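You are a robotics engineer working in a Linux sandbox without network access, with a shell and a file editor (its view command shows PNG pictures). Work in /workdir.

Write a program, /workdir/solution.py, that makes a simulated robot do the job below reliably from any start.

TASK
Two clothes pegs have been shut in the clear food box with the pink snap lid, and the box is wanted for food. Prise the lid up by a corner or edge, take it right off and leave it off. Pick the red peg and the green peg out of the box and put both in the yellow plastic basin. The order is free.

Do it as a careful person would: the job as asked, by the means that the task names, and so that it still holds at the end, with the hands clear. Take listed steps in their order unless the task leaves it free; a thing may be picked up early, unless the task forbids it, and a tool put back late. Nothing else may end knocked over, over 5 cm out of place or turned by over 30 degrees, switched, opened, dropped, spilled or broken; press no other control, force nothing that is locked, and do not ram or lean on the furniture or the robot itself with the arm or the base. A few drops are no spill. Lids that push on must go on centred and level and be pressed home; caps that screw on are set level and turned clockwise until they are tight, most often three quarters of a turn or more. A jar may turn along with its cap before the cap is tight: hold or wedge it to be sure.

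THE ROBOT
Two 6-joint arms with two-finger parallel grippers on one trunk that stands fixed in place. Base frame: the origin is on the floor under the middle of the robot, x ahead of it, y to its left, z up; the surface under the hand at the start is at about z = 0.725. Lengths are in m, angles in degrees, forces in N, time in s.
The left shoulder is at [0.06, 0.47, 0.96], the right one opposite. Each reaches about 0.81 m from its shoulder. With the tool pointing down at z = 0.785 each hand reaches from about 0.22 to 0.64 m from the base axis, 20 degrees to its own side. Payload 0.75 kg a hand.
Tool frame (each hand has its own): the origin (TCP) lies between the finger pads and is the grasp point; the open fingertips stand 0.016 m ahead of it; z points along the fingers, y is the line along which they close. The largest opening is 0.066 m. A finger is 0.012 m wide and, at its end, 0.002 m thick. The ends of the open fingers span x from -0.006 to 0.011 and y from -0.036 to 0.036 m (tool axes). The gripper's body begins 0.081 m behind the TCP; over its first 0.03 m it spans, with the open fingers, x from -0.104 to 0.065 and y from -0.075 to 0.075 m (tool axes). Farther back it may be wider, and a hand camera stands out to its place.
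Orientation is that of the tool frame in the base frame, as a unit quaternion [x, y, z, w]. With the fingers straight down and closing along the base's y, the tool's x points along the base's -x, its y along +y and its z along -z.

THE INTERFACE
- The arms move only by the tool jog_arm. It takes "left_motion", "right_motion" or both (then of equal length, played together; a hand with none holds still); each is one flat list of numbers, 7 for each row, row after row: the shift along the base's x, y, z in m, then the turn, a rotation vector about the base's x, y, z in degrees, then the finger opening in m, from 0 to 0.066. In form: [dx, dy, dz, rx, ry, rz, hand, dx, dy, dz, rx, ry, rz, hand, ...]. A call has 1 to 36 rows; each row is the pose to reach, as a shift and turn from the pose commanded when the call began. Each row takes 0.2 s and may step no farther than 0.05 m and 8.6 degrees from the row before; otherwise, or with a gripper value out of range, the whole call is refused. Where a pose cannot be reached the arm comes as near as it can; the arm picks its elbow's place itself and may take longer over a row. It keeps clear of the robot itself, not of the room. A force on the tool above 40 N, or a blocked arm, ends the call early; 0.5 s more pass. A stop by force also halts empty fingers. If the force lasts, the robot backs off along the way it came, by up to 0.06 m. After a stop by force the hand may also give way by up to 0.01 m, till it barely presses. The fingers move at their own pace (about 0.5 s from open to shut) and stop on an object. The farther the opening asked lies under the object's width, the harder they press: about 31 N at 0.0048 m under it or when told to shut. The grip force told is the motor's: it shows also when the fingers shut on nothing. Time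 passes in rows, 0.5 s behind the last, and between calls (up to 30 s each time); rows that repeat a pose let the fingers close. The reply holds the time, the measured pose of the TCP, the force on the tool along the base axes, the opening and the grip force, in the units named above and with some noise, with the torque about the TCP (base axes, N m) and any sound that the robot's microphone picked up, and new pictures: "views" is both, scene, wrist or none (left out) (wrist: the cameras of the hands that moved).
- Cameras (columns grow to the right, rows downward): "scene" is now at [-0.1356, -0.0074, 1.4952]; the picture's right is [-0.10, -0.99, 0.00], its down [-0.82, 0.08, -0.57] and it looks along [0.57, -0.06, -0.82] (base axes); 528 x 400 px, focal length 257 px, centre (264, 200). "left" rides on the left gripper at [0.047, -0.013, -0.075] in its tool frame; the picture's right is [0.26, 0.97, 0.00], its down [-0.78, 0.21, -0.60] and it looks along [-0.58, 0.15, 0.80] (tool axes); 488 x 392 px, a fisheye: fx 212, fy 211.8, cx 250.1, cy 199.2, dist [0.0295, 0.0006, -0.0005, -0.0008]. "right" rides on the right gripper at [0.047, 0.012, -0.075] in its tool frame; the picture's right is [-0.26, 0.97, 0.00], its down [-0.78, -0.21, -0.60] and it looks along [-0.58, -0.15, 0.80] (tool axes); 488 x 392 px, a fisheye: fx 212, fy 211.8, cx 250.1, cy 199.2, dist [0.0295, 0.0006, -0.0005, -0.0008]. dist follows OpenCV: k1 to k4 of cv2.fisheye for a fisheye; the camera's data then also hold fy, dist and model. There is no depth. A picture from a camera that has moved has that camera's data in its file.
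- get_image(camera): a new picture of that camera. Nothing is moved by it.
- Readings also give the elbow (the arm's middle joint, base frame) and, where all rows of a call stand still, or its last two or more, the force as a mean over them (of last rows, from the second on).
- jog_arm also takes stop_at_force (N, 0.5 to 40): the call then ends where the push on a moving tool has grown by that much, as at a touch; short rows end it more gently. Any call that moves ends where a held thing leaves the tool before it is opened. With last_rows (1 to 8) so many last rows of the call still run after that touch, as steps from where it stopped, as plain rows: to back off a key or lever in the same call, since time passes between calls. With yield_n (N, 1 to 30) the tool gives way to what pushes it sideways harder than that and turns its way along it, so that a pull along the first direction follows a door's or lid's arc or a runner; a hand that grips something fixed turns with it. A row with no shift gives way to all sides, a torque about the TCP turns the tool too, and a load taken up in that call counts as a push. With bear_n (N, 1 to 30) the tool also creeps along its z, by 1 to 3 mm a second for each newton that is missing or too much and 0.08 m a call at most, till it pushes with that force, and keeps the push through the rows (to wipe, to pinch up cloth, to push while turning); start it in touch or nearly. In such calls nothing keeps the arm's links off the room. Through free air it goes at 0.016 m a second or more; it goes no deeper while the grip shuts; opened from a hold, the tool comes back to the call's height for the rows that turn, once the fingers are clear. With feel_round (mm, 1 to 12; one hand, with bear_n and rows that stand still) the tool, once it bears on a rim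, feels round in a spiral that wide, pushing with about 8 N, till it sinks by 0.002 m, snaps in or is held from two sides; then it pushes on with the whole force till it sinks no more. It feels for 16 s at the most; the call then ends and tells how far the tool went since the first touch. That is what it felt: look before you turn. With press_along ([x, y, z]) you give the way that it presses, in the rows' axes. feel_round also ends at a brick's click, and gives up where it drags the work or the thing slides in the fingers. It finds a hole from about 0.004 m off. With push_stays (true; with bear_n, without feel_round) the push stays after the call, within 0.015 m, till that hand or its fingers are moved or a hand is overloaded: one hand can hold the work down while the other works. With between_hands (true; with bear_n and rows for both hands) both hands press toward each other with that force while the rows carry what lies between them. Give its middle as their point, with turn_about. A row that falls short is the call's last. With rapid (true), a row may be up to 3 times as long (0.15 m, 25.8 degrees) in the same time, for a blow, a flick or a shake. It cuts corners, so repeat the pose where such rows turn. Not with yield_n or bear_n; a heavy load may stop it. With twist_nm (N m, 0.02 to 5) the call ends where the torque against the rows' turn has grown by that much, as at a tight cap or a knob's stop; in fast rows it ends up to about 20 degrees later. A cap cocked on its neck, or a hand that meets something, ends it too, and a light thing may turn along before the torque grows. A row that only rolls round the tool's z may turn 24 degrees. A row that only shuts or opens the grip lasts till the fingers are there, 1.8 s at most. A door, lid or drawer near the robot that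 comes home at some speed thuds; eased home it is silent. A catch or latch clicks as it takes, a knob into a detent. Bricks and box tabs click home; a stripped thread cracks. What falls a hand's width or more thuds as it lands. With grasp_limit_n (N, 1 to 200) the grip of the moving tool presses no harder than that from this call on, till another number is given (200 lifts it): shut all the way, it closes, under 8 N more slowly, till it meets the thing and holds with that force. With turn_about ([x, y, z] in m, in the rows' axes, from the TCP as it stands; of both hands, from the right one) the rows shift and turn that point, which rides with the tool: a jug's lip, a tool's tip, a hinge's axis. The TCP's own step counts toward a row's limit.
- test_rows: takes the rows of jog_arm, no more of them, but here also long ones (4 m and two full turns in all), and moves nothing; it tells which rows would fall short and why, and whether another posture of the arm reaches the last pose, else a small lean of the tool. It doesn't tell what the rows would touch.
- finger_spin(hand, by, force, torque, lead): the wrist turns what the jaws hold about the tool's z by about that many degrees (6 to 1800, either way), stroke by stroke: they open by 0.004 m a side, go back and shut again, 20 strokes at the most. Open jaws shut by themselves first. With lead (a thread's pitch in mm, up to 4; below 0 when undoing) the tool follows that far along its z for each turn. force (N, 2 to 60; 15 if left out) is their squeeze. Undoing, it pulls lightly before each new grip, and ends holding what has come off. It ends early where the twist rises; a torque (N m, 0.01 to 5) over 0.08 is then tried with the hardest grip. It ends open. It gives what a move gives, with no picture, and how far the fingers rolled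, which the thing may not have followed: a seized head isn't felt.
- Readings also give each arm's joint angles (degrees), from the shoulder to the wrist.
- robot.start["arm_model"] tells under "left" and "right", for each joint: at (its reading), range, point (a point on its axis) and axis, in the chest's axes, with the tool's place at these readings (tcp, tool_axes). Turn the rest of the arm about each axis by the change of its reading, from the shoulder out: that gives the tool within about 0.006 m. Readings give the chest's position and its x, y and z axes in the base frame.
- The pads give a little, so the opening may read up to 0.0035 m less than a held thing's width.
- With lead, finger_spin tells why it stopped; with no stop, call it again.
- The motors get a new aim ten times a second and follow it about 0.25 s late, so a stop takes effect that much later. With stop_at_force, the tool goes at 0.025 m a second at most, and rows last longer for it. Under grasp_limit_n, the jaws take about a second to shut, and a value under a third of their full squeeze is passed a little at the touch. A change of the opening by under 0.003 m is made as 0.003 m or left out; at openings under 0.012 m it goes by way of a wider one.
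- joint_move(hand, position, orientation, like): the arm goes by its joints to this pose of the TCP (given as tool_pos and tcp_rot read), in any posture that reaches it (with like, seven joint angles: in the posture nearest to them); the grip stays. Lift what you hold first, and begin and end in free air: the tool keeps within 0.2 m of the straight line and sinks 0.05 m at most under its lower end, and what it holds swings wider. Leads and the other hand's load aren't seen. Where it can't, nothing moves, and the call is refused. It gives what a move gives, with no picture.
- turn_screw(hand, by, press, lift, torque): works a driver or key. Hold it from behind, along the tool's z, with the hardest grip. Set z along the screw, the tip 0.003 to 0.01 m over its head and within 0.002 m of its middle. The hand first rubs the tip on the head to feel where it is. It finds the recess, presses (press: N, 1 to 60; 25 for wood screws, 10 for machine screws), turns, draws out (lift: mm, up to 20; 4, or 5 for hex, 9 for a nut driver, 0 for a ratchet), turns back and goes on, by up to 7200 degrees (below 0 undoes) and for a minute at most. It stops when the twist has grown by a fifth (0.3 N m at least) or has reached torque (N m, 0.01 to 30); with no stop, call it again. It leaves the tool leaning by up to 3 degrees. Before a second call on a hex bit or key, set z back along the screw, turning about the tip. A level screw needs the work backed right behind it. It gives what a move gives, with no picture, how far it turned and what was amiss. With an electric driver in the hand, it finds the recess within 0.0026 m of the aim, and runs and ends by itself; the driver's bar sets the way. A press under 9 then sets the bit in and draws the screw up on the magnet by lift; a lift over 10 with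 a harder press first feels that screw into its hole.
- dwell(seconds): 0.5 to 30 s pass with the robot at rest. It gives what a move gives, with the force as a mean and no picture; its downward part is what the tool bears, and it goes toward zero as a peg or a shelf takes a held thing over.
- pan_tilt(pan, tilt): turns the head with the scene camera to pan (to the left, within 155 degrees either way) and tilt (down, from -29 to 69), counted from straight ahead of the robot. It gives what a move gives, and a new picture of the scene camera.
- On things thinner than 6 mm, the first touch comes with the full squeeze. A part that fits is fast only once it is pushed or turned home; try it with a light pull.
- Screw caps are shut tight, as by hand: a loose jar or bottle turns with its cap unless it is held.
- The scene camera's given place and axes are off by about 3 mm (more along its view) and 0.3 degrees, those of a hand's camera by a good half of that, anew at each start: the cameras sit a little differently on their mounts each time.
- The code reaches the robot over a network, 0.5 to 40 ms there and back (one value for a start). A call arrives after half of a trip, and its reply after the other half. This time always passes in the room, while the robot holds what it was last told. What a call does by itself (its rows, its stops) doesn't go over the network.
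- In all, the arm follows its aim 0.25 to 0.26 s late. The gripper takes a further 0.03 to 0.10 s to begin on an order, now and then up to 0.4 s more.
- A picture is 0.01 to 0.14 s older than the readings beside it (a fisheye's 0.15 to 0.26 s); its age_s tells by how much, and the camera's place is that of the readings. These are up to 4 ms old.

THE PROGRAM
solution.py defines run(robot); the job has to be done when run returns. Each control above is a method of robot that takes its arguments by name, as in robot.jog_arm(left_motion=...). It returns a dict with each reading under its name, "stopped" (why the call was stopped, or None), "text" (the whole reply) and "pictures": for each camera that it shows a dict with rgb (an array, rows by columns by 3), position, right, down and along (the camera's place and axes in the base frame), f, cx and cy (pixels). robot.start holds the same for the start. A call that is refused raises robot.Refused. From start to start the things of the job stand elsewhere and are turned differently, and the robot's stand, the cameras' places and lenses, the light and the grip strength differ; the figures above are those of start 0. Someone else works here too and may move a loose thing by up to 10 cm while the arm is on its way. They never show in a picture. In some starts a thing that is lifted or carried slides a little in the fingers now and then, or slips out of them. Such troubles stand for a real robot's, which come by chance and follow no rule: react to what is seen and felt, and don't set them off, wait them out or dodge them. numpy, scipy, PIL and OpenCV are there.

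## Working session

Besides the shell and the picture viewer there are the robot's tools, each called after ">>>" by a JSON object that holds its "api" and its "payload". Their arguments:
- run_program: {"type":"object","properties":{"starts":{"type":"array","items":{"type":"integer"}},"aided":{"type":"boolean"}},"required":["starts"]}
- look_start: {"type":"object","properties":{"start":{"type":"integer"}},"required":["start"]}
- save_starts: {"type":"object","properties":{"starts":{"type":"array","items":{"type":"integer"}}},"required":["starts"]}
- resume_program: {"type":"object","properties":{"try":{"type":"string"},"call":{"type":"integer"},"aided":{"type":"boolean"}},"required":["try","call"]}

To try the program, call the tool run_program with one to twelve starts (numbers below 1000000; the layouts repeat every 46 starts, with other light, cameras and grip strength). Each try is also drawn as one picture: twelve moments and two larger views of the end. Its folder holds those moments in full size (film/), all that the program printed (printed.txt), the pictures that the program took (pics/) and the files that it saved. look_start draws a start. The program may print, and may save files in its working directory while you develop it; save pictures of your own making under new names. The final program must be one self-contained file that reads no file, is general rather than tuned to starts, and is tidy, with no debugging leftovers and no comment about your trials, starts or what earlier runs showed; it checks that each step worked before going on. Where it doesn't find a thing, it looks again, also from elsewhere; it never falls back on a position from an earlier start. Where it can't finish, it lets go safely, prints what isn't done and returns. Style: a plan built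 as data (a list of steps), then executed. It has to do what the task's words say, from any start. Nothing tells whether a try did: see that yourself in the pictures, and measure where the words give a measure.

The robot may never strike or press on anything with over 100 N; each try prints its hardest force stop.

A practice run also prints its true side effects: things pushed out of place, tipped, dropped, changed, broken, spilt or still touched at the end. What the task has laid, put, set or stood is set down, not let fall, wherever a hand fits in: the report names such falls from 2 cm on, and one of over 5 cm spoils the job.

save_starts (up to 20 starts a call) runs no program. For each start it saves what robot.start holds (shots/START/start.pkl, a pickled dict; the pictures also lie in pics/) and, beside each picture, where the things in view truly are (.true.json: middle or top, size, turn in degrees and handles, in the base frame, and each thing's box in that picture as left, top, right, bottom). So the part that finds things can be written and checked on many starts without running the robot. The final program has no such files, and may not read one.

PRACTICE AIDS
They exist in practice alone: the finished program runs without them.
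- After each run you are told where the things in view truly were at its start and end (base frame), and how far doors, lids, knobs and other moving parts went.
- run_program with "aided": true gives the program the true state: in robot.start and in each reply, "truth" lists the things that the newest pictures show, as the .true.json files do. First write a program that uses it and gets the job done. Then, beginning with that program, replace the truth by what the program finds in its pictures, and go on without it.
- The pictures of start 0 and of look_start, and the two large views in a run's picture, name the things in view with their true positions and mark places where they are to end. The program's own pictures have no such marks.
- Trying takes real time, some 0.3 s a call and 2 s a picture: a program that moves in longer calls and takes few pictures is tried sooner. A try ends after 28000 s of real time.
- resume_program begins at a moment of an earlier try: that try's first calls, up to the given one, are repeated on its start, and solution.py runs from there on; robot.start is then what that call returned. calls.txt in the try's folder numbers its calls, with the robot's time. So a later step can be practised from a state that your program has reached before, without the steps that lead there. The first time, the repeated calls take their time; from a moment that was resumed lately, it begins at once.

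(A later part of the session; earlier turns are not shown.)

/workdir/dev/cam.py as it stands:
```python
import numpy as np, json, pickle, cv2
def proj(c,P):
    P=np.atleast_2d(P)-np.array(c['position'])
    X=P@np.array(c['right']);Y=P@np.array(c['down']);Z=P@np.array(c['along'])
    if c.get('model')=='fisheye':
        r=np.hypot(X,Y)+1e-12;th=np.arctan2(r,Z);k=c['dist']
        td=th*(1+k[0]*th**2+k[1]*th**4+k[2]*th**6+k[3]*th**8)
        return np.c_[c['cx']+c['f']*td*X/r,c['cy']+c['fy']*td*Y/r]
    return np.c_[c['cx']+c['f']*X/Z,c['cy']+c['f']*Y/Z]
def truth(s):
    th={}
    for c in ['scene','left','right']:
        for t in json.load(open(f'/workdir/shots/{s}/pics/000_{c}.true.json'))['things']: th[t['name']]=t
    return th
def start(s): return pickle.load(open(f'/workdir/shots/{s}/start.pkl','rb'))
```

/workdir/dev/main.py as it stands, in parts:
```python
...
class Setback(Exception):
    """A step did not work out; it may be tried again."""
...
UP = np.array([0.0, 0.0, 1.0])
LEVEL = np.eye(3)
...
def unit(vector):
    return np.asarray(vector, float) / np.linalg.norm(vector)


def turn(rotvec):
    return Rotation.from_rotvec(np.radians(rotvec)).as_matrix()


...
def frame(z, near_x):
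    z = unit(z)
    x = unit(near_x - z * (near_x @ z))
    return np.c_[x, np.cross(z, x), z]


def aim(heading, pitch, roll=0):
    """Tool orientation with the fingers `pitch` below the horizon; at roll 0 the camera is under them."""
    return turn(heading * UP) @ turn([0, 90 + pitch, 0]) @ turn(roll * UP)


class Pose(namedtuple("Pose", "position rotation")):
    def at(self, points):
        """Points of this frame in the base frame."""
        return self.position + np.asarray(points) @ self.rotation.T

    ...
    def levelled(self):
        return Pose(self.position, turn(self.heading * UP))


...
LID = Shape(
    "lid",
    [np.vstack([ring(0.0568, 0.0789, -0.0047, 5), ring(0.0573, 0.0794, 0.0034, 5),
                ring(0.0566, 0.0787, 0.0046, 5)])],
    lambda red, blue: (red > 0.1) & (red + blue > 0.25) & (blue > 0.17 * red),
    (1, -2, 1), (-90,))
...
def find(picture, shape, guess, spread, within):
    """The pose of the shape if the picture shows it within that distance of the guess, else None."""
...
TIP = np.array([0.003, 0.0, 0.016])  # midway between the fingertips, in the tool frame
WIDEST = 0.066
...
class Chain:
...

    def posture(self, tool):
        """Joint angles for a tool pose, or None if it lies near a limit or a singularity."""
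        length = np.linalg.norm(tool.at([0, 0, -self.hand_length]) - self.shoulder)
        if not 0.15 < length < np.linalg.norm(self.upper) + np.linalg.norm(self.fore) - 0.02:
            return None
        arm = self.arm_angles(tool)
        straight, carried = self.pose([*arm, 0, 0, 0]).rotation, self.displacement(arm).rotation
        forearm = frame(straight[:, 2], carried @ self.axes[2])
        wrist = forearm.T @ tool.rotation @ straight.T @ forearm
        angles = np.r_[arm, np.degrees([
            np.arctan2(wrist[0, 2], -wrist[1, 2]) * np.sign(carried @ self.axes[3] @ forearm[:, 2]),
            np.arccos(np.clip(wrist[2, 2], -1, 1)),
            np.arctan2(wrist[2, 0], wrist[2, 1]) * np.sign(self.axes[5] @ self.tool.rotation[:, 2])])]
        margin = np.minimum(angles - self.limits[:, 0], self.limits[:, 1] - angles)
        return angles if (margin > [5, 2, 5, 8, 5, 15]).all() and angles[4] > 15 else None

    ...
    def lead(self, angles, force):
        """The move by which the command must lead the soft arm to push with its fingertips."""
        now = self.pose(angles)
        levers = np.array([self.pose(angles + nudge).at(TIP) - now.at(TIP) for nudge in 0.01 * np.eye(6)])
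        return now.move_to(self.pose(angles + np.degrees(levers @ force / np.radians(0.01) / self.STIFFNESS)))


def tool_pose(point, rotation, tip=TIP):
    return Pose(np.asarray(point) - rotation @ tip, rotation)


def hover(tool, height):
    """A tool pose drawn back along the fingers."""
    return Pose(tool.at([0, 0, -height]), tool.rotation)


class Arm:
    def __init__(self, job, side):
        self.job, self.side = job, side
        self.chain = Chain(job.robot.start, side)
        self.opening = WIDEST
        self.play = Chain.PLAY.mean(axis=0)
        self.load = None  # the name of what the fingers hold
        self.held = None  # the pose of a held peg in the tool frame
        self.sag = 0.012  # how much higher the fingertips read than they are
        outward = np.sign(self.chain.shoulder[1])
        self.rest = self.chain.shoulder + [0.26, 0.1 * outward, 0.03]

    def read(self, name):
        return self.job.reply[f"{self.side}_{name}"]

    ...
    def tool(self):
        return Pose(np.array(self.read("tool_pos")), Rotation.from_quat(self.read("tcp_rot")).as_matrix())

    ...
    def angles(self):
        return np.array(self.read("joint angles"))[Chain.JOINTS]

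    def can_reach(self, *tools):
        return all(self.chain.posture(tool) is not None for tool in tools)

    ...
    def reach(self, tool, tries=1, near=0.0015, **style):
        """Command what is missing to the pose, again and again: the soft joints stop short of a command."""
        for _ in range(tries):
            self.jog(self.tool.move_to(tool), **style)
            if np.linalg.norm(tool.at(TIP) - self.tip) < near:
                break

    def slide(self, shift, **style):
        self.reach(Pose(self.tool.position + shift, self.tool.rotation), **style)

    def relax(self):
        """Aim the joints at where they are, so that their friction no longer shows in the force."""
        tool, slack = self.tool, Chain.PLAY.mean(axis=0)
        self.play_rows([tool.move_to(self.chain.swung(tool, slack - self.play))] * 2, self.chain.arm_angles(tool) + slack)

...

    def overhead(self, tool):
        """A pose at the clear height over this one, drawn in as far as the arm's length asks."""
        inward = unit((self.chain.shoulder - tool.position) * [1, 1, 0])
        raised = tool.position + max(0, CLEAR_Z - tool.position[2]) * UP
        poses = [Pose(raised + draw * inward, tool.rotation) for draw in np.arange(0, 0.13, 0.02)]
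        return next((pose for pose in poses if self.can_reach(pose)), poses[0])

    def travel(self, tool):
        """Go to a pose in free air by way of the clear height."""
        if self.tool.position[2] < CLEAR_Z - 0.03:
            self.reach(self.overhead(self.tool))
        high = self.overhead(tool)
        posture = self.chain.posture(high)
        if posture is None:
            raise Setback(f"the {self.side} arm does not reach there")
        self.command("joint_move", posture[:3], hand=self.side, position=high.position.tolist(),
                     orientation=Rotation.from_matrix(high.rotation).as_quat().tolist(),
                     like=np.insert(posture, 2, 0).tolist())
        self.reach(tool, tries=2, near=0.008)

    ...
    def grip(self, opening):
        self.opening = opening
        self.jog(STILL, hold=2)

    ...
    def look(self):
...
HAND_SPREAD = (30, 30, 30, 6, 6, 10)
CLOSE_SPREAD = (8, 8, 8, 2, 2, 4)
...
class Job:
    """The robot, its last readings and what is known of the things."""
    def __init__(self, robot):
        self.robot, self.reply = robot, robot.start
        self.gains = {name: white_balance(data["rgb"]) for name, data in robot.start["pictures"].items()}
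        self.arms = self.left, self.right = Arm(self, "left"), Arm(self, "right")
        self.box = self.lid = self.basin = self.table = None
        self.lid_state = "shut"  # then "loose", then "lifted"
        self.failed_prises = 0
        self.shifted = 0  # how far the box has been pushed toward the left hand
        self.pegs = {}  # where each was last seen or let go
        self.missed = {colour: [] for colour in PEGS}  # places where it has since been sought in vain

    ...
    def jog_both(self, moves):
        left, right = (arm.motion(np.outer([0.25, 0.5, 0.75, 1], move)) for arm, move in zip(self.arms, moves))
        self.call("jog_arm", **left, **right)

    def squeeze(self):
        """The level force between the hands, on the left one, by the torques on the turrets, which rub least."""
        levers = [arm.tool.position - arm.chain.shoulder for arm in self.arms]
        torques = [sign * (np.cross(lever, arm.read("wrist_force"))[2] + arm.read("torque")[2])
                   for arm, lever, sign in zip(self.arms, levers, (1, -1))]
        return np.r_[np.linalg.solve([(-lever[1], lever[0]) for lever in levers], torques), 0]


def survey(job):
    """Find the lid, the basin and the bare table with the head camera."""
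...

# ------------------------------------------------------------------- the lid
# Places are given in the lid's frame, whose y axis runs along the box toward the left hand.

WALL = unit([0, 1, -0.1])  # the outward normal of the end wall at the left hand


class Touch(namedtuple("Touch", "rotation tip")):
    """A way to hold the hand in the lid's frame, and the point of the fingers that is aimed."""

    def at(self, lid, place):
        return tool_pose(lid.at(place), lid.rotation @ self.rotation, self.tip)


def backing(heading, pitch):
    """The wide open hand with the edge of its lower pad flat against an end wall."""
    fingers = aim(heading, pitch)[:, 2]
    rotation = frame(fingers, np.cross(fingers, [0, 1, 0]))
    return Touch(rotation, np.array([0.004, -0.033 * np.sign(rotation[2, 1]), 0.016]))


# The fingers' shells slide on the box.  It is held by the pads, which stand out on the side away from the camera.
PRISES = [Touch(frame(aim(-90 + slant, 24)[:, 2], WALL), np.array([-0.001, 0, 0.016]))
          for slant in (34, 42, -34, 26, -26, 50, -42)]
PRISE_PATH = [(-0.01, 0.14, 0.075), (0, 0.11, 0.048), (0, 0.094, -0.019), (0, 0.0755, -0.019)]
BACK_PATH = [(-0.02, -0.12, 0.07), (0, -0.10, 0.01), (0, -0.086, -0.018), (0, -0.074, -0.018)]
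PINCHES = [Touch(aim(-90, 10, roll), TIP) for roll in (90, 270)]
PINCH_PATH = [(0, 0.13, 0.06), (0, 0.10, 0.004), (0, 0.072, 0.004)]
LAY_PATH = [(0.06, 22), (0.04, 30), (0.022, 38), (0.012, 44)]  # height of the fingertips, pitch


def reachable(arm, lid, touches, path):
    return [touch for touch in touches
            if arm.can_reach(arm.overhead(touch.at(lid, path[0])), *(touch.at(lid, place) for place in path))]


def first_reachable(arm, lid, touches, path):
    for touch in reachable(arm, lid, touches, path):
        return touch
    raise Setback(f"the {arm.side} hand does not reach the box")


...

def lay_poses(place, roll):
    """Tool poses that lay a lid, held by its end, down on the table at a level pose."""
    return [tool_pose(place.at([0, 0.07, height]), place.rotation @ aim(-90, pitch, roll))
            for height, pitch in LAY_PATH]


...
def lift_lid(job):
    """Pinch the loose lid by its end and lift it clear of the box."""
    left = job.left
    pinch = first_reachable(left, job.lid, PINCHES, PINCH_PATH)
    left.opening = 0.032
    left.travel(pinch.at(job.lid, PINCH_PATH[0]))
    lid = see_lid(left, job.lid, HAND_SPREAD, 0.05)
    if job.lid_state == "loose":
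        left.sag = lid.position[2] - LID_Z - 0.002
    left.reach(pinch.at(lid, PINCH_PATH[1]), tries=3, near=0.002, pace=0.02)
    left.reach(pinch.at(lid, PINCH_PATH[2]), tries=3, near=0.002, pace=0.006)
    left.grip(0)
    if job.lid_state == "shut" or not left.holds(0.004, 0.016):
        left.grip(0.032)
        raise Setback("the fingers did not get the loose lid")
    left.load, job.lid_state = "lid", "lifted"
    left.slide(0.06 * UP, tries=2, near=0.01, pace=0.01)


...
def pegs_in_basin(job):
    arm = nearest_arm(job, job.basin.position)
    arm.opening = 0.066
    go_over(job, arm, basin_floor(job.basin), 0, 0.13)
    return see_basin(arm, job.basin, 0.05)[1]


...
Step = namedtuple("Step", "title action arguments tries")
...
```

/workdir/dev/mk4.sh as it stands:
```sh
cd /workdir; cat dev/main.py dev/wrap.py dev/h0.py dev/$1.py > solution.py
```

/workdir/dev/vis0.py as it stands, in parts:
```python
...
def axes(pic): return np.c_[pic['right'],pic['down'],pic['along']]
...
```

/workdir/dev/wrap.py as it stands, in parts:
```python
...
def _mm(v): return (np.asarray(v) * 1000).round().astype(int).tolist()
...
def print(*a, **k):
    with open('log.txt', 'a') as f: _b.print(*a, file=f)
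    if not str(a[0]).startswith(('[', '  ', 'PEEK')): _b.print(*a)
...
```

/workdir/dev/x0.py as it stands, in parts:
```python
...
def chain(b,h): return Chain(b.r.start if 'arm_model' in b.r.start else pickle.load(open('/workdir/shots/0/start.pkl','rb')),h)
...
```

View /workdir/dev/o.png

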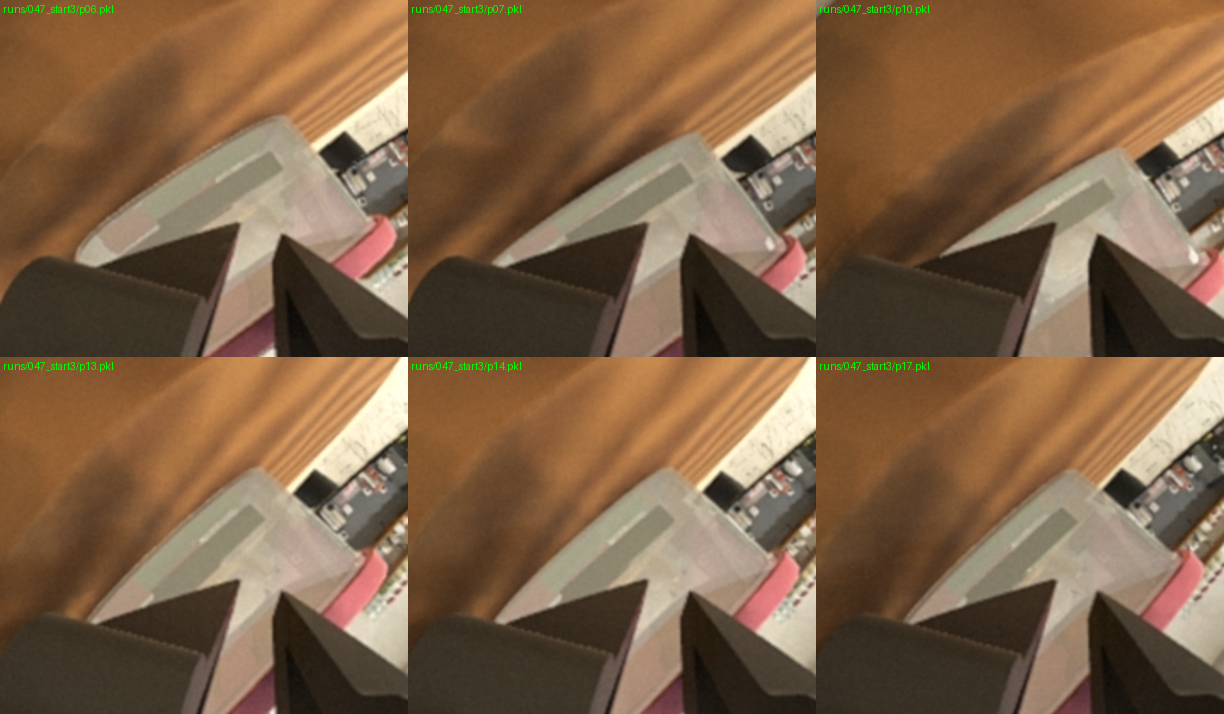

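```bash
cd /workdir && cp dev/main.py dev/main_v3.py && python3 - <<'E'
s=open('dev/main.py').read()
def rep(a,b,n=1):
    global s
    assert s.count(a)==n,(a,s.count(a))
    s=s.replace(a,b)
rep('''    def posture(self, tool):
        """Joint angles for a tool pose, or None if it lies near a limit or a singularity."""''','''    def posture(self, tool, bend):
        """Joint angles with the wrist bent down (1) or up (-1), or None near a limit or a singularity."""''')
rep('''            np.arctan2(wrist[0, 2], -wrist[1, 2]) * np.sign(carried @ self.axes[3] @ forearm[:, 2]),
            np.arccos(np.clip(wrist[2, 2], -1, 1)),
            np.arctan2(wrist[2, 0], wrist[2, 1]) * np.sign(self.axes[5] @ self.tool.rotation[:, 2])])]''',
'''            np.arctan2(*bend * wrist[:2, 2] * [1, -1]) * np.sign(carried @ self.axes[3] @ forearm[:, 2]),
            np.arccos(np.clip(wrist[2, 2], -1, 1)) * bend,
            np.arctan2(*bend * wrist[2, :2]) * np.sign(self.axes[5] @ self.tool.rotation[:, 2])])]''')
rep("and angles[4] > 15 else None","and abs(angles[4]) > 15 else None")
rep('''        outward = np.sign(self.chain.shoulder[1])
        self.rest = self.chain.shoulder + [0.26, 0.1 * outward, 0.03]''','''        self.mirror = np.array([1, np.sign(self.chain.shoulder[1]), 1])
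        self.rest = self.chain.shoulder + self.mirror * [0.26, 0.1, 0.03]''')
rep('''    def can_reach(self, *tools):
        return all(self.chain.posture(tool) is not None for tool in tools)''','''    def can_reach(self, *tools, bend=1):
        return all(self.chain.posture(tool, bend) is not None for tool in tools)''')
rep("    def overhead(self, tool):","    def overhead(self, tool, bend):")
rep("if self.can_reach(pose)), poses[0])","if self.can_reach(pose, bend=bend)), poses[0])")
rep("    def travel(self, tool):","    def travel(self, tool, bend=1):")
rep('''            self.reach(self.overhead(self.tool))
        high = self.overhead(tool)
        posture = self.chain.posture(high)''','''            self.reach(self.overhead(self.tool, np.sign(self.angles[4])))
        high = self.overhead(tool, bend)
        posture = self.chain.posture(high, bend)''')
a=s.index("# ------------------------------------------------------------------- the lid")
b=s.index("def lay_poses(")
new='''# ------------------------------------------------------------------- the lid
# Places are given in the lid's frame, whose y axis runs along the box toward the left hand.
# They are those of the left hand; the right hand takes their mirror image.

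# A way to hold the hand, the point of the fingers that is aimed, and the bend of the wrist.
Touch = namedtuple("Touch", "rotation tip bend", defaults=(TIP, 1))


def backing(slant, pitch):
    """The wide open hand with the edge of its lower pad flat against the end wall."""
    fingers = aim(slant - 90, pitch)[:, 2]
    rotation = frame(fingers, np.cross([0, 1, 0], fingers))
    return Touch(rotation, np.array([0.004, -WIDEST / 2 * np.sign(rotation[2, 1]), 0.016]))


def prising(slant, pitch):
    """The hand with the corner of its lower pad on the end wall; the fingers' shells would slide there."""
    fingers = aim(slant - 90, pitch)[:, 2]
    rotation = frame(fingers, np.array([0, 1, -0.1])) @ turn(LEAD * np.sign(slant) * UP)
    return Touch(rotation, np.array([-0.001, 0, 0.016]), -1)


LEAD = 5
BACKINGS = [backing(slant, pitch) for pitch in (36, 32, 28, 24) for slant in (10, 0, 20, 30, 40)]
BACK_PATH = [(-0.02, 0.12, 0.07), (0, 0.10, 0.01), (0, 0.086, -0.018), (0, 0.074, -0.018)]
PRISES = [prising(slant, 14) for slant in (34, 26, 42, 18, 50)]
PRISE_PATH = [(-0.01, 0.14, 0.075), (0, 0.11, 0.048), (0, 0.094, -0.017), (0, 0.0755, -0.017)]
PINCHES = [Touch(aim(-90, 10, roll)) for roll in (90, 270)]
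PINCH_PATH = [(0, 0.13, 0.06), (0, 0.10, 0.004), (0, 0.072, 0.004)]
LAY_PATH = [(0.06, 22), (0.04, 30), (0.022, 38), (0.012, 44)]  # height of the fingertips, pitch


class Route(namedtuple("Route", "arm touch path")):
    """The places that a hand passes on its way to the box."""

    def pose(self, lid, stage):
        mirror = self.arm.mirror
        rotation = lid.rotation @ (self.touch.rotation * np.outer(mirror, mirror))
        return tool_pose(lid.at(mirror * self.path[stage]), rotation, mirror * self.touch.tip)

    def begin(self, lid, opening):
        self.arm.opening = opening
        self.arm.travel(self.pose(lid, 0), self.touch.bend)


def route_to(arm, lid, touches, path):
    """The route with the first of the touches that the arm reaches, or None."""
    for touch in touches:
        route = Route(arm, touch, path)
        poses = [route.pose(lid, stage) for stage in range(len(path))]
        if arm.can_reach(arm.overhead(poses[0], touch.bend), *poses, bend=touch.bend):
            return route
    return None


def need_route(arm, lid, touches, path):
    route = route_to(arm, lid, touches, path)
    if route is None:
        raise Setback(f"the {arm.side} hand does not reach the box")
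    return route


def see_lid(arm, expected, spread, within):
    lid = find(arm.look(), LID, expected, spread, within)
    if lid is None:
        raise Setback(f"the {arm.side} hand does not see the lid where it was")
    return lid


def shift_box(job, distance):
    """Push the box along its length, with the two left fingertips apart so that it goes straight."""
    left, end = job.left, -np.sign(distance)
    path = [(0, 0.11 * end, 0.05), (0, 0.10 * end, -0.03), (0, 0.074 * end + distance, -0.03)]
    push = need_route(left, job.lid, [Touch(aim(-90 * end, pitch, roll))
                                      for pitch in (55, 62, 48) for roll in (180, 0)], path)
    push.begin(job.lid, 0.05)
    lid = see_lid(left, job.lid, HAND_SPREAD, 0.05)
    left.reach(push.pose(lid, 1), tries=3, near=0.003, pace=0.015)
    job.shifted += distance
    left.reach(push.pose(lid, 2), tries=2, near=0.003, pace=0.005)
    left.slide(0.015 * end * lid.rotation[:, 1])
    left.reach(hover(left.tool, 0.05))
    survey(job)


def prise_routes(job, lid):
    """Routes of the prising and the backing hand, for each way round that is within reach."""
    ways = [(route_to(priser, lid, PRISES, PRISE_PATH), route_to(backer, lid, BACKINGS, BACK_PATH))
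            for priser, backer in (job.arms, job.arms[::-1])]
    return [way for way in ways if all(way)]


def bring_in_reach(job):
    """Push the box toward the right hand if that cannot get to it."""
    for _ in range(3):
        distance = next((distance for distance in np.arange(0, 0.2, 0.005)
                         if prise_routes(job, Pose(job.lid.at([0, -distance, 0]), job.lid.rotation))), None)
        if distance is None:
            break
        if distance == 0:
            return
        shift_box(job, -distance - 0.012)
    raise Setback("the box is out of the right hand's reach")


def clamp_box(job, along, force):
    """Press the hands toward each other; returns the moves that end the pressure."""
    undo = np.zeros((2, 6))
    job.right.relax()
    gap = (job.left.tip - job.right.tip) @ along
    for _ in range(7):
        spare = 35 - max(np.linalg.norm(arm.read("wrist_force")) for arm in job.arms)
        more = min(force - job.squeeze() @ along, spare, 10)
        if more < 2:
            break
        leads = [arm.chain.lead(arm.angles, sign * more * along) for arm, sign in zip(job.arms, (-1, 1))]
        job.jog_both(leads)
        undo -= leads
        if (job.left.tip - job.right.tip) @ along < gap - 0.016:
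            job.jog_both(undo)
            raise Setback("the box is not between the hands")
    return undo


def prise_lid(job):
    """Clamp the box endwise between the hands and spread the fingers of one under the lid's edge.

    The lower finger holds the wall down while the upper one lifts the lid.
    """
    if job.lid_state != "shut":
        return
    bring_in_reach(job)
    ways = prise_routes(job, job.lid)
    prise, back = ways[(job.prise_count // 2 + (job.shifted < -0.03) + SWAP) % len(ways)]
    prise.begin(job.lid, 0.008)
    back.begin(job.lid, WIDEST)

    lid = see_lid(back.arm, job.lid, HAND_SPREAD, 0.05)
    back.arm.reach(back.pose(lid, 1), tries=2, near=0.005)
    lid = see_lid(back.arm, lid, CLOSE_SPREAD, 0.02)
    for stage in (2, 3):
        back.arm.reach(back.pose(lid, stage), tries=2, near=0.003, pace=0.012)

    lid = see_lid(prise.arm, job.lid, HAND_SPREAD, 0.05)
    prise.arm.reach(prise.pose(lid, 1), tries=3, near=0.002, pace=0.012)
    lid = see_lid(prise.arm, lid, HAND_SPREAD, 0.02)
    lid = Pose(lid.at([0, 0, -0.003 * (job.prise_count % 2)]), lid.rotation)
    job.prise_count += 1
    for stage in (2, 3):
        prise.arm.reach(prise.pose(lid, stage), tries=3, near=0.002, pace=0.012)

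    along = lid.levelled().rotation[:, 1]
    undo = clamp_box(job, along, 20)
    for opening in (0.022, 0.032, 0.044):
        if job.lid_state == "shut":
            prise.arm.grip(opening)
    job.jog_both(undo)
    prise.arm.slide(0.03 * along * prise.arm.mirror[1], tries=2, near=0.008, pace=0.01)
    back.arm.reach(hover(back.arm.tool, 0.05), tries=2, near=0.015, pace=0.015)
    if job.lid_state == "shut":
        raise Setback("the lid did not pop")
    survey(job)


SWAP = 0


def return_box(job):
    if abs(job.shifted) > 0.025:
        shift_box(job, -job.shifted)


'''
s=s[:a]+new+s[b:]
rep("        self.failed_prises = 0\n","        self.prise_count = 0\n")
rep('''    pinch = first_reachable(left, job.lid, PINCHES, PINCH_PATH)
    left.opening = 0.032
    left.travel(pinch.at(job.lid, PINCH_PATH[0]))''','''    pinch = need_route(left, job.lid, PINCHES, PINCH_PATH)
    pinch.begin(job.lid, 0.032)''')
rep("pinch.at(lid, PINCH_PATH[1])","pinch.pose(lid, 1)")
rep("pinch.at(lid, PINCH_PATH[2])","pinch.pose(lid, 2)")
rep("    arm.opening = 0.066\n","    arm.opening = WIDEST\n")
open('dev/main.py','w').write(s)
E
cat > dev/t26.py <<'E'
import sys,time,numpy as np,cv2
sys.path.insert(0,'dev')
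from main import *
import main
from cam import truth,start
np.set_printoptions(precision=2,suppress=True,linewidth=200)
class R: Refused=RuntimeError
t=PRISES[0]; print(t.rotation, t.rotation[:,1]@unit([0,1,-.1])*np.sign(t.rotation[2,1]))
t=prising(-34,14); print(t.rotation[:,1]@unit([0,1,-.1])*np.sign(t.rotation[2,1]))
import main_v3
M=np.array([1,-1,1]); print(backing(10,36).rotation*np.outer(M,M)-main_v3.backing(80,36).rotation, backing(10,36).tip*M, main_v3.backing(80,36).tip)
idx=lambda L,t:[k for k,u in enumerate(L) if u is t][0]
for s in range(46):
    r=R(); r.start=start(s); T=truth(s); job=Job(r)
    tl=Pose(np.array(T['lid']['centre']),LEVEL)
    out=[]
    for p,b in (job.arms,job.arms[::-1]):
        for d in np.arange(0,0.15,0.005):
            lid=Pose(tl.position-[0,d,0],LEVEL)
            rp,rb=route_to(p,lid,PRISES,PRISE_PATH),route_to(b,lid,BACKINGS,BACK_PATH)
            if rp and rb:
                out.append(f"d{d:.3f} p{idx(PRISES,rp.touch)} {p.chain.posture(rp.pose(lid,3),-1).round().astype(int).tolist()} b{idx(BACKINGS,rb.touch)} {b.chain.posture(rb.pose(lid,3),1).round().astype(int).tolist()}".replace(', ',',')); break
        else: out.append(f'none {rp is not None} {rb is not None}')
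    print(s,tl.position[:2],' | '.join(out))
E
python3 dev/t26.py
```

```text
[[ 0.71  0.45  0.54]
 [ 0.59  0.03 -0.8 ]
 [-0.38  0.89 -0.24]] -0.054934728733751104
-0.05493472873375115
[[-1.95 -0.37  0.  ]
 [-0.    1.21  0.  ]
 [-0.46  1.55  0.  ]] [ 0.   -0.03  0.02] [0.   0.03 0.02]
0 [0.45 0.02] d0.000 p0 [36,43,119,-22,-60,-60] b0 [36,38,97,89,34,-45] | d0.000 p0 [41,45,114,-17,-55,-61] b0 [32,35,103,90,37,-50]
1 [0.41 0.1 ] d0.000 p0 [27,40,136,-29,-72,-65] b0 [47,41,90,91,26,-38] | d0.000 p0 [54,47,106,-2,-49,-66] b0 [25,26,121,96,42,-65]
2 [0.4  0.11] d0.000 p0 [26,40,138,-30,-74,-66] b0 [49,41,90,91,25,-38] | d0.000 p0 [56,48,105,0,-49,-67] b0 [24,25,124,97,43,-67]
3 [0.49 0.05] d0.000 p0 [29,44,116,-31,-59,-57] b0 [37,44,83,79,34,-32] | d0.000 p0 [41,49,102,-20,-48,-57] b0 [26,37,98,83,41,-47]
4 [0.4  0.08] d0.000 p0 [32,40,135,-24,-72,-65] b0 [46,38,96,96,27,-45] | d0.000 p0 [53,46,111,-3,-53,-66] b0 [28,26,121,99,40,-65]
5 [0.53 0.15] d0.000 p0 [11,44,115,-50,-62,-51] b2 [45,60,52,51,26,-5] | d0.000 p0 [47,61,73,-18,-30,-53] b0 [12,37,97,75,51,-49]
6 [0.45 0.19] d0.000 p0 [6,41,133,-51,-72,-62] b0 [51,58,55,56,29,3] | d0.000 p0 [56,58,78,1,-32,-68] b0 [8,28,118,81,51,-63]
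7 [0.39 0.15] d0.000 p0 [18,40,142,-38,-78,-68] b0 [53,45,81,83,22,-26] | d0.000 p0 [60,51,97,5,-44,-70] b0 [17,23,128,93,46,-70]
8 [0.4  0.29] d0.015 p0 [-15,25,156,-70,-76,-68] b15 [59,67,45,78,20,-20] | d0.010 p1 [63,68,56,-3,-20,-57] b0 [-7,7,144,73,58,-73]
9 [0.45 0.1 ] d0.000 p0 [25,42,127,-33,-67,-61] b0 [43,45,82,81,29,-30] | d0.000 p0 [49,49,100,-9,-46,-62] b0 [23,30,112,89,43,-57]
10 [0.53 0.1 ] d0.000 p0 [19,45,112,-43,-59,-51] b0 [38,56,59,63,37,-11] | d0.000 p0 [43,56,84,-22,-38,-53] b0 [18,39,93,76,47,-45]
11 [0.4  0.24] d0.000 p0 [-4,40,143,-59,-77,-70] b0 [57,60,51,48,25,15] | d0.000 p0 [64,60,73,15,-30,-79] b0 [1,22,130,80,54,-72]
12 [0.4  0.25] d0.000 p0 [-7,40,142,-62,-77,-69] b0 [58,63,46,43,26,20] | d0.000 p0 [64,62,70,17,-28,-80] b0 [0,22,130,79,54,-72]
13 [0.42 0.05] d0.000 p0 [35,41,129,-22,-67,-63] b0 [42,37,99,95,30,-47] | d0.000 p0 [48,45,114,-9,-55,-64] b0 [31,29,114,97,38,-60]
14 [0.51 0.1 ] d0.000 p0 [20,45,115,-42,-60,-53] b0 [39,54,64,66,35,-14] | d0.000 p0 [44,54,87,-19,-39,-55] b0 [19,38,97,78,46,-47]
15 [0.45 0.15] d0.000 p0 [15,41,131,-43,-70,-61] b0 [48,51,69,69,28,-14] | d0.000 p0 [53,54,89,-4,-39,-64] b0 [15,29,116,85,47,-61]
16 [0.4  0.15] d0.000 p0 [18,40,141,-38,-77,-68] b0 [52,46,80,81,23,-25] | d0.000 p0 [59,51,97,4,-43,-69] b0 [17,23,127,92,46,-69]
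17 [0.54 0.15] d0.000 p0 [11,45,112,-52,-61,-49] b2 [44,62,47,48,28,-2] | d0.000 p0 [46,62,69,-21,-29,-51] b0 [12,39,93,73,52,-46]
18 [0.55 0.1 ] d0.000 p0 [18,47,106,-47,-56,-47] b0 [37,62,48,57,41,-5] | d0.000 p0 [40,58,78,-28,-35,-48] b0 [17,43,85,72,49,-40]
19 [0.4  0.23] d0.000 p0 [-2,40,143,-58,-78,-70] b0 [57,58,54,51,24,11] | d0.000 p0 [64,59,75,14,-31,-77] b0 [3,22,130,82,53,-72]
20 [0.5 0.1] d0.000 p0 [20,44,118,-40,-61,-55] b0 [40,52,68,68,34,-17] | d0.000 p0 [45,53,90,-17,-40,-56] b0 [19,36,100,80,46,-49]
21 [0.51 0.15] d0.000 p0 [12,44,119,-49,-64,-53] b0 [43,61,48,55,36,0] | d0.000 p0 [48,59,76,-15,-32,-56] b0 [13,35,101,77,50,-51]
22 [0.48 0.1 ] d0.000 p0 [22,43,123,-37,-64,-58] b0 [42,48,74,73,31,-22] | d0.000 p0 [47,52,94,-13,-43,-59] b0 [21,33,106,84,44,-53]
23 [0.58 0.1 ] d0.000 p0 [17,50,99,-50,-54,-43] b2 [38,62,47,53,33,-10] | d0.000 p0 [38,62,70,-34,-32,-41] b0 [16,47,77,68,51,-34]
24 [0.41 0.15] d0.000 p0 [17,40,140,-39,-76,-67] b0 [52,46,79,80,23,-23] | d0.000 p0 [58,51,96,3,-43,-69] b0 [17,24,126,91,46,-68]
25 [0.4  0.02] d0.000 p0 [42,42,127,-15,-65,-64] b0 [40,32,108,101,32,-56] | d0.000 p0 [47,43,122,-10,-61,-64] b0 [36,30,113,101,35,-60]
26 [0.45 0.09] d0.000 p0 [26,42,127,-32,-66,-61] b0 [43,44,84,82,30,-32] | d0.000 p0 [48,49,102,-10,-47,-62] b0 [24,31,111,89,42,-57]
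27 [0.4  0.18] d0.000 p0 [9,40,142,-46,-78,-69] b0 [54,51,70,69,22,-10] | d0.000 p0 [61,54,88,8,-38,-72] b0 [11,22,129,88,49,-70]
28 [0.45 0.24] d0.000 p0 [-3,41,133,-61,-73,-61] b3 [60,65,43,0,19,45] | d0.000 p0 [59,64,64,7,-24,-73] b0 [1,27,119,76,55,-64]
29 [0.49 0.1 ] d0.000 p0 [21,43,119,-39,-62,-56] b0 [41,51,70,70,33,-19] | d0.000 p0 [45,53,91,-16,-41,-57] b0 [20,35,102,81,45,-50]
30 [0.4  0.07] d0.000 p0 [33,40,134,-23,-71,-65] b0 [46,37,98,97,27,-46] | d0.000 p0 [53,45,112,-4,-54,-65] b0 [29,26,120,99,40,-65]
31 [0.45 0.22] d0.000 p0 [-1,41,133,-58,-73,-61] b2 [56,62,47,33,21,18] | d0.000 p0 [58,63,68,5,-26,-71] b0 [3,27,119,77,54,-64]
32 [0.4  0.22] d0.000 p0 [-1,40,143,-56,-78,-70] b0 [57,57,57,53,24,8] | d0.000 p0 [63,59,77,13,-32,-77] b0 [4,21,131,82,52,-71]
33 [0.47 0.1 ] d0.000 p0 [22,42,124,-37,-65,-59] b0 [42,48,76,75,31,-24] | d0.000 p0 [48,51,96,-12,-43,-60] b0 [21,32,108,85,44,-54]
34 [0.4  0.33] d0.050 p0 [-15,40,141,-71,-76,-68] b15 [59,67,44,76,20,-18] | d0.050 p0 [66,68,56,27,-22,-90] b0 [-7,22,130,74,57,-73]
35 [0.49 0.1 ] d0.000 p0 [21,43,120,-39,-62,-56] b0 [41,50,71,71,33,-20] | d0.000 p0 [46,53,92,-15,-41,-58] b0 [20,35,103,82,45,-51]
36 [0.4  0.34] d0.055 p0 [-15,35,147,-71,-76,-68] b15 [59,67,44,77,20,-18] | d0.055 p0 [66,68,56,27,-22,-90] b0 [-7,17,135,74,57,-73]
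37 [0.46 0.1 ] d0.000 p0 [23,42,125,-36,-66,-59] b0 [43,47,78,77,30,-26] | d0.000 p0 [48,51,97,-11,-44,-61] b0 [21,32,109,86,44,-56]
38 [0.4  0.28] d0.000 p0 [-14,40,141,-69,-77,-69] b10 [59,67,42,60,22,1] | d0.000 p0 [66,67,59,25,-23,-88] b0 [-6,22,130,74,57,-73]
39 [0.44 0.15] d0.000 p0 [15,41,134,-42,-72,-63] b0 [49,50,72,71,26,-16] | d0.000 p0 [55,53,91,-2,-40,-66] b0 [15,27,119,87,47,-63]
40 [0.46 0.05] d0.000 p0 [31,43,120,-28,-61,-59] b0 [38,42,89,84,33,-37] | d0.000 p0 [43,47,106,-16,-50,-60] b0 [28,34,104,88,40,-51]
41 [0.49 0.1 ] d0.000 p0 [21,43,121,-38,-63,-57] b0 [41,50,72,71,32,-20] | d0.000 p0 [46,52,93,-15,-42,-58] b0 [20,34,104,82,45,-52]
42 [0.45 0.16] d0.000 p0 [12,41,132,-46,-71,-62] b0 [49,53,64,65,28,-8] | d0.000 p0 [54,55,85,-2,-37,-65] b0 [13,28,117,84,49,-62]
43 [0.51 0.05] d0.000 p0 [27,46,111,-34,-56,-54] b0 [35,47,77,74,36,-27] | d0.000 p0 [39,50,98,-23,-46,-55] b0 [25,40,93,80,42,-43]
44 [0.38 0.05] d0.000 p0 [40,40,134,-17,-71,-65] b0 [45,34,105,104,28,-55] | d0.000 p0 [53,43,119,-4,-59,-66] b0 [34,26,121,104,37,-66]
45 [0.45 0.23] d0.000 p0 [-2,41,133,-60,-73,-61] b2 [56,64,43,30,22,22] | d0.000 p0 [59,64,66,6,-25,-72] b0 [2,27,119,77,54,-64]
```

```bash
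cd /workdir && sed -i 's/rotation = frame(fingers, np.cross(\[0, 1, 0\], fingers))/rotation = frame(fingers, np.cross(fingers, [0, 1, 0]))/; s/turn(LEAD \* np.sign(slant) \* UP)/turn(-LEAD * np.sign(slant) * UP)/' dev/main.py && python3 dev/t26.py | awk 'NR<=8 || /^(0|5|8|17|23|28|34|36|38|44|45) /' && cat > dev/h5.py <<'E'
PLAN = [Step("find", survey, (), 1), Step("prise", prise_lid, (), 4)]
E
sed -i '/^def prising/,/return Touch(Q/d; /^def set_back/,$d' dev/h0.py; cat dev/h0.py; sh dev/mk4.sh h5
```

```text
[[ 0.62  0.57  0.54]
 [ 0.58  0.14 -0.8 ]
 [-0.53  0.81 -0.24]] 0.05493472873375122
0.05493472873375111
[[0. 0. 0.]
 [0. 0. 0.]
 [0. 0. 0.]] [0.   0.03 0.02] [0.   0.03 0.02]
0 [0.45 0.02] d0.000 p0 [36,43,119,-22,-60,-50] b0 [37,37,99,91,33,133] | d0.000 p0 [41,45,114,-17,-55,-51] b0 [33,34,105,92,37,128]
5 [0.53 0.15] d0.000 p0 [11,45,115,-50,-62,-41] b7 [46,58,59,71,22,152] | d0.000 p0 [47,61,73,-18,-30,-43] b0 [12,37,99,76,50,130]
8 [0.4  0.29] d0.015 p0 [-15,25,156,-70,-76,-58] b15 [60,66,47,82,19,156] | d0.010 p1 [63,68,56,-3,-20,-47] b0 [-8,7,146,74,57,106]
17 [0.54 0.15] d0.000 p0 [11,45,112,-52,-61,-39] b7 [45,60,55,66,23,157] | d0.000 p0 [46,62,69,-21,-29,-41] b0 [12,38,96,74,51,132]
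23 [0.58 0.1 ] d0.000 p0 [17,50,99,-50,-54,-33] b7 [38,60,55,69,29,151] | d0.000 p0 [38,62,70,-34,-32,-31] b0 [17,46,79,70,50,144]
28 [0.45 0.24] d0.000 p0 [-3,41,133,-61,-73,-51] b15 [53,64,52,87,25,148] | d0.000 p0 [59,64,64,7,-24,-63] b0 [1,27,121,77,55,114]
34 [0.4  0.33] d0.050 p0 [-15,40,141,-71,-76,-58] b15 [60,66,46,81,19,158] | d0.050 p0 [66,68,56,27,-22,-80] b0 [-7,22,131,74,57,106]
36 [0.4  0.34] d0.055 p0 [-15,35,147,-71,-76,-58] b15 [60,66,46,81,19,158] | d0.055 p0 [66,68,56,27,-22,-80] b0 [-7,16,137,74,57,106]
38 [0.4  0.28] d0.000 p0 [-14,40,141,-69,-77,-59] b15 [59,65,49,85,19,153] | d0.000 p0 [66,67,59,25,-23,-78] b0 [-6,22,132,75,57,106]
44 [0.38 0.05] d0.000 p0 [40,41,134,-17,-71,-55] b0 [46,33,107,107,28,123] | d0.000 p0 [53,43,119,-4,-59,-56] b0 [35,26,122,107,37,112]
45 [0.45 0.23] d0.000 p0 [-2,41,133,-60,-73,-51] b4 [63,65,44,-31,21,-108] | d0.000 p0 [59,64,66,6,-25,-62] b0 [2,27,121,77,54,114]

def tl(job):
    T = job.robot.get_image(camera='scene')['truth']
    return ''.join(f"{_mm(t['centre'])}{t['yaw']:.0f}/{t['tilt']}" for t in T if t['name'] == 'lid').replace(', ', ',') or '?'
```

```bash
cd /workdir && cat > dev/h5.py <<'E'
PLAN = [Step("find", survey, (), 1), Step("prise", prise_lid, (), 4)]
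_clamp2 = clamp_box
def clamp_box(job, along, force):
    a = tl(job); g = job.left.tip - job.right.tip
    undo = _clamp2(job, along, force)
    print('clamp', a, tl(job), job.squeeze().round(0)[:2], _mm(g - (job.left.tip - job.right.tip)), [int(np.linalg.norm(a.read('wrist_force'))) for a in job.arms])
    return undo
_grip = Arm.grip
def _g(self, o):
    _grip(self, o); print(self.side, o, self.read('opening'), self.job.lid_state, tl(self.job))
Arm.grip = _g
E
sh dev/mk4.sh h5
```

```text
(no output)
```

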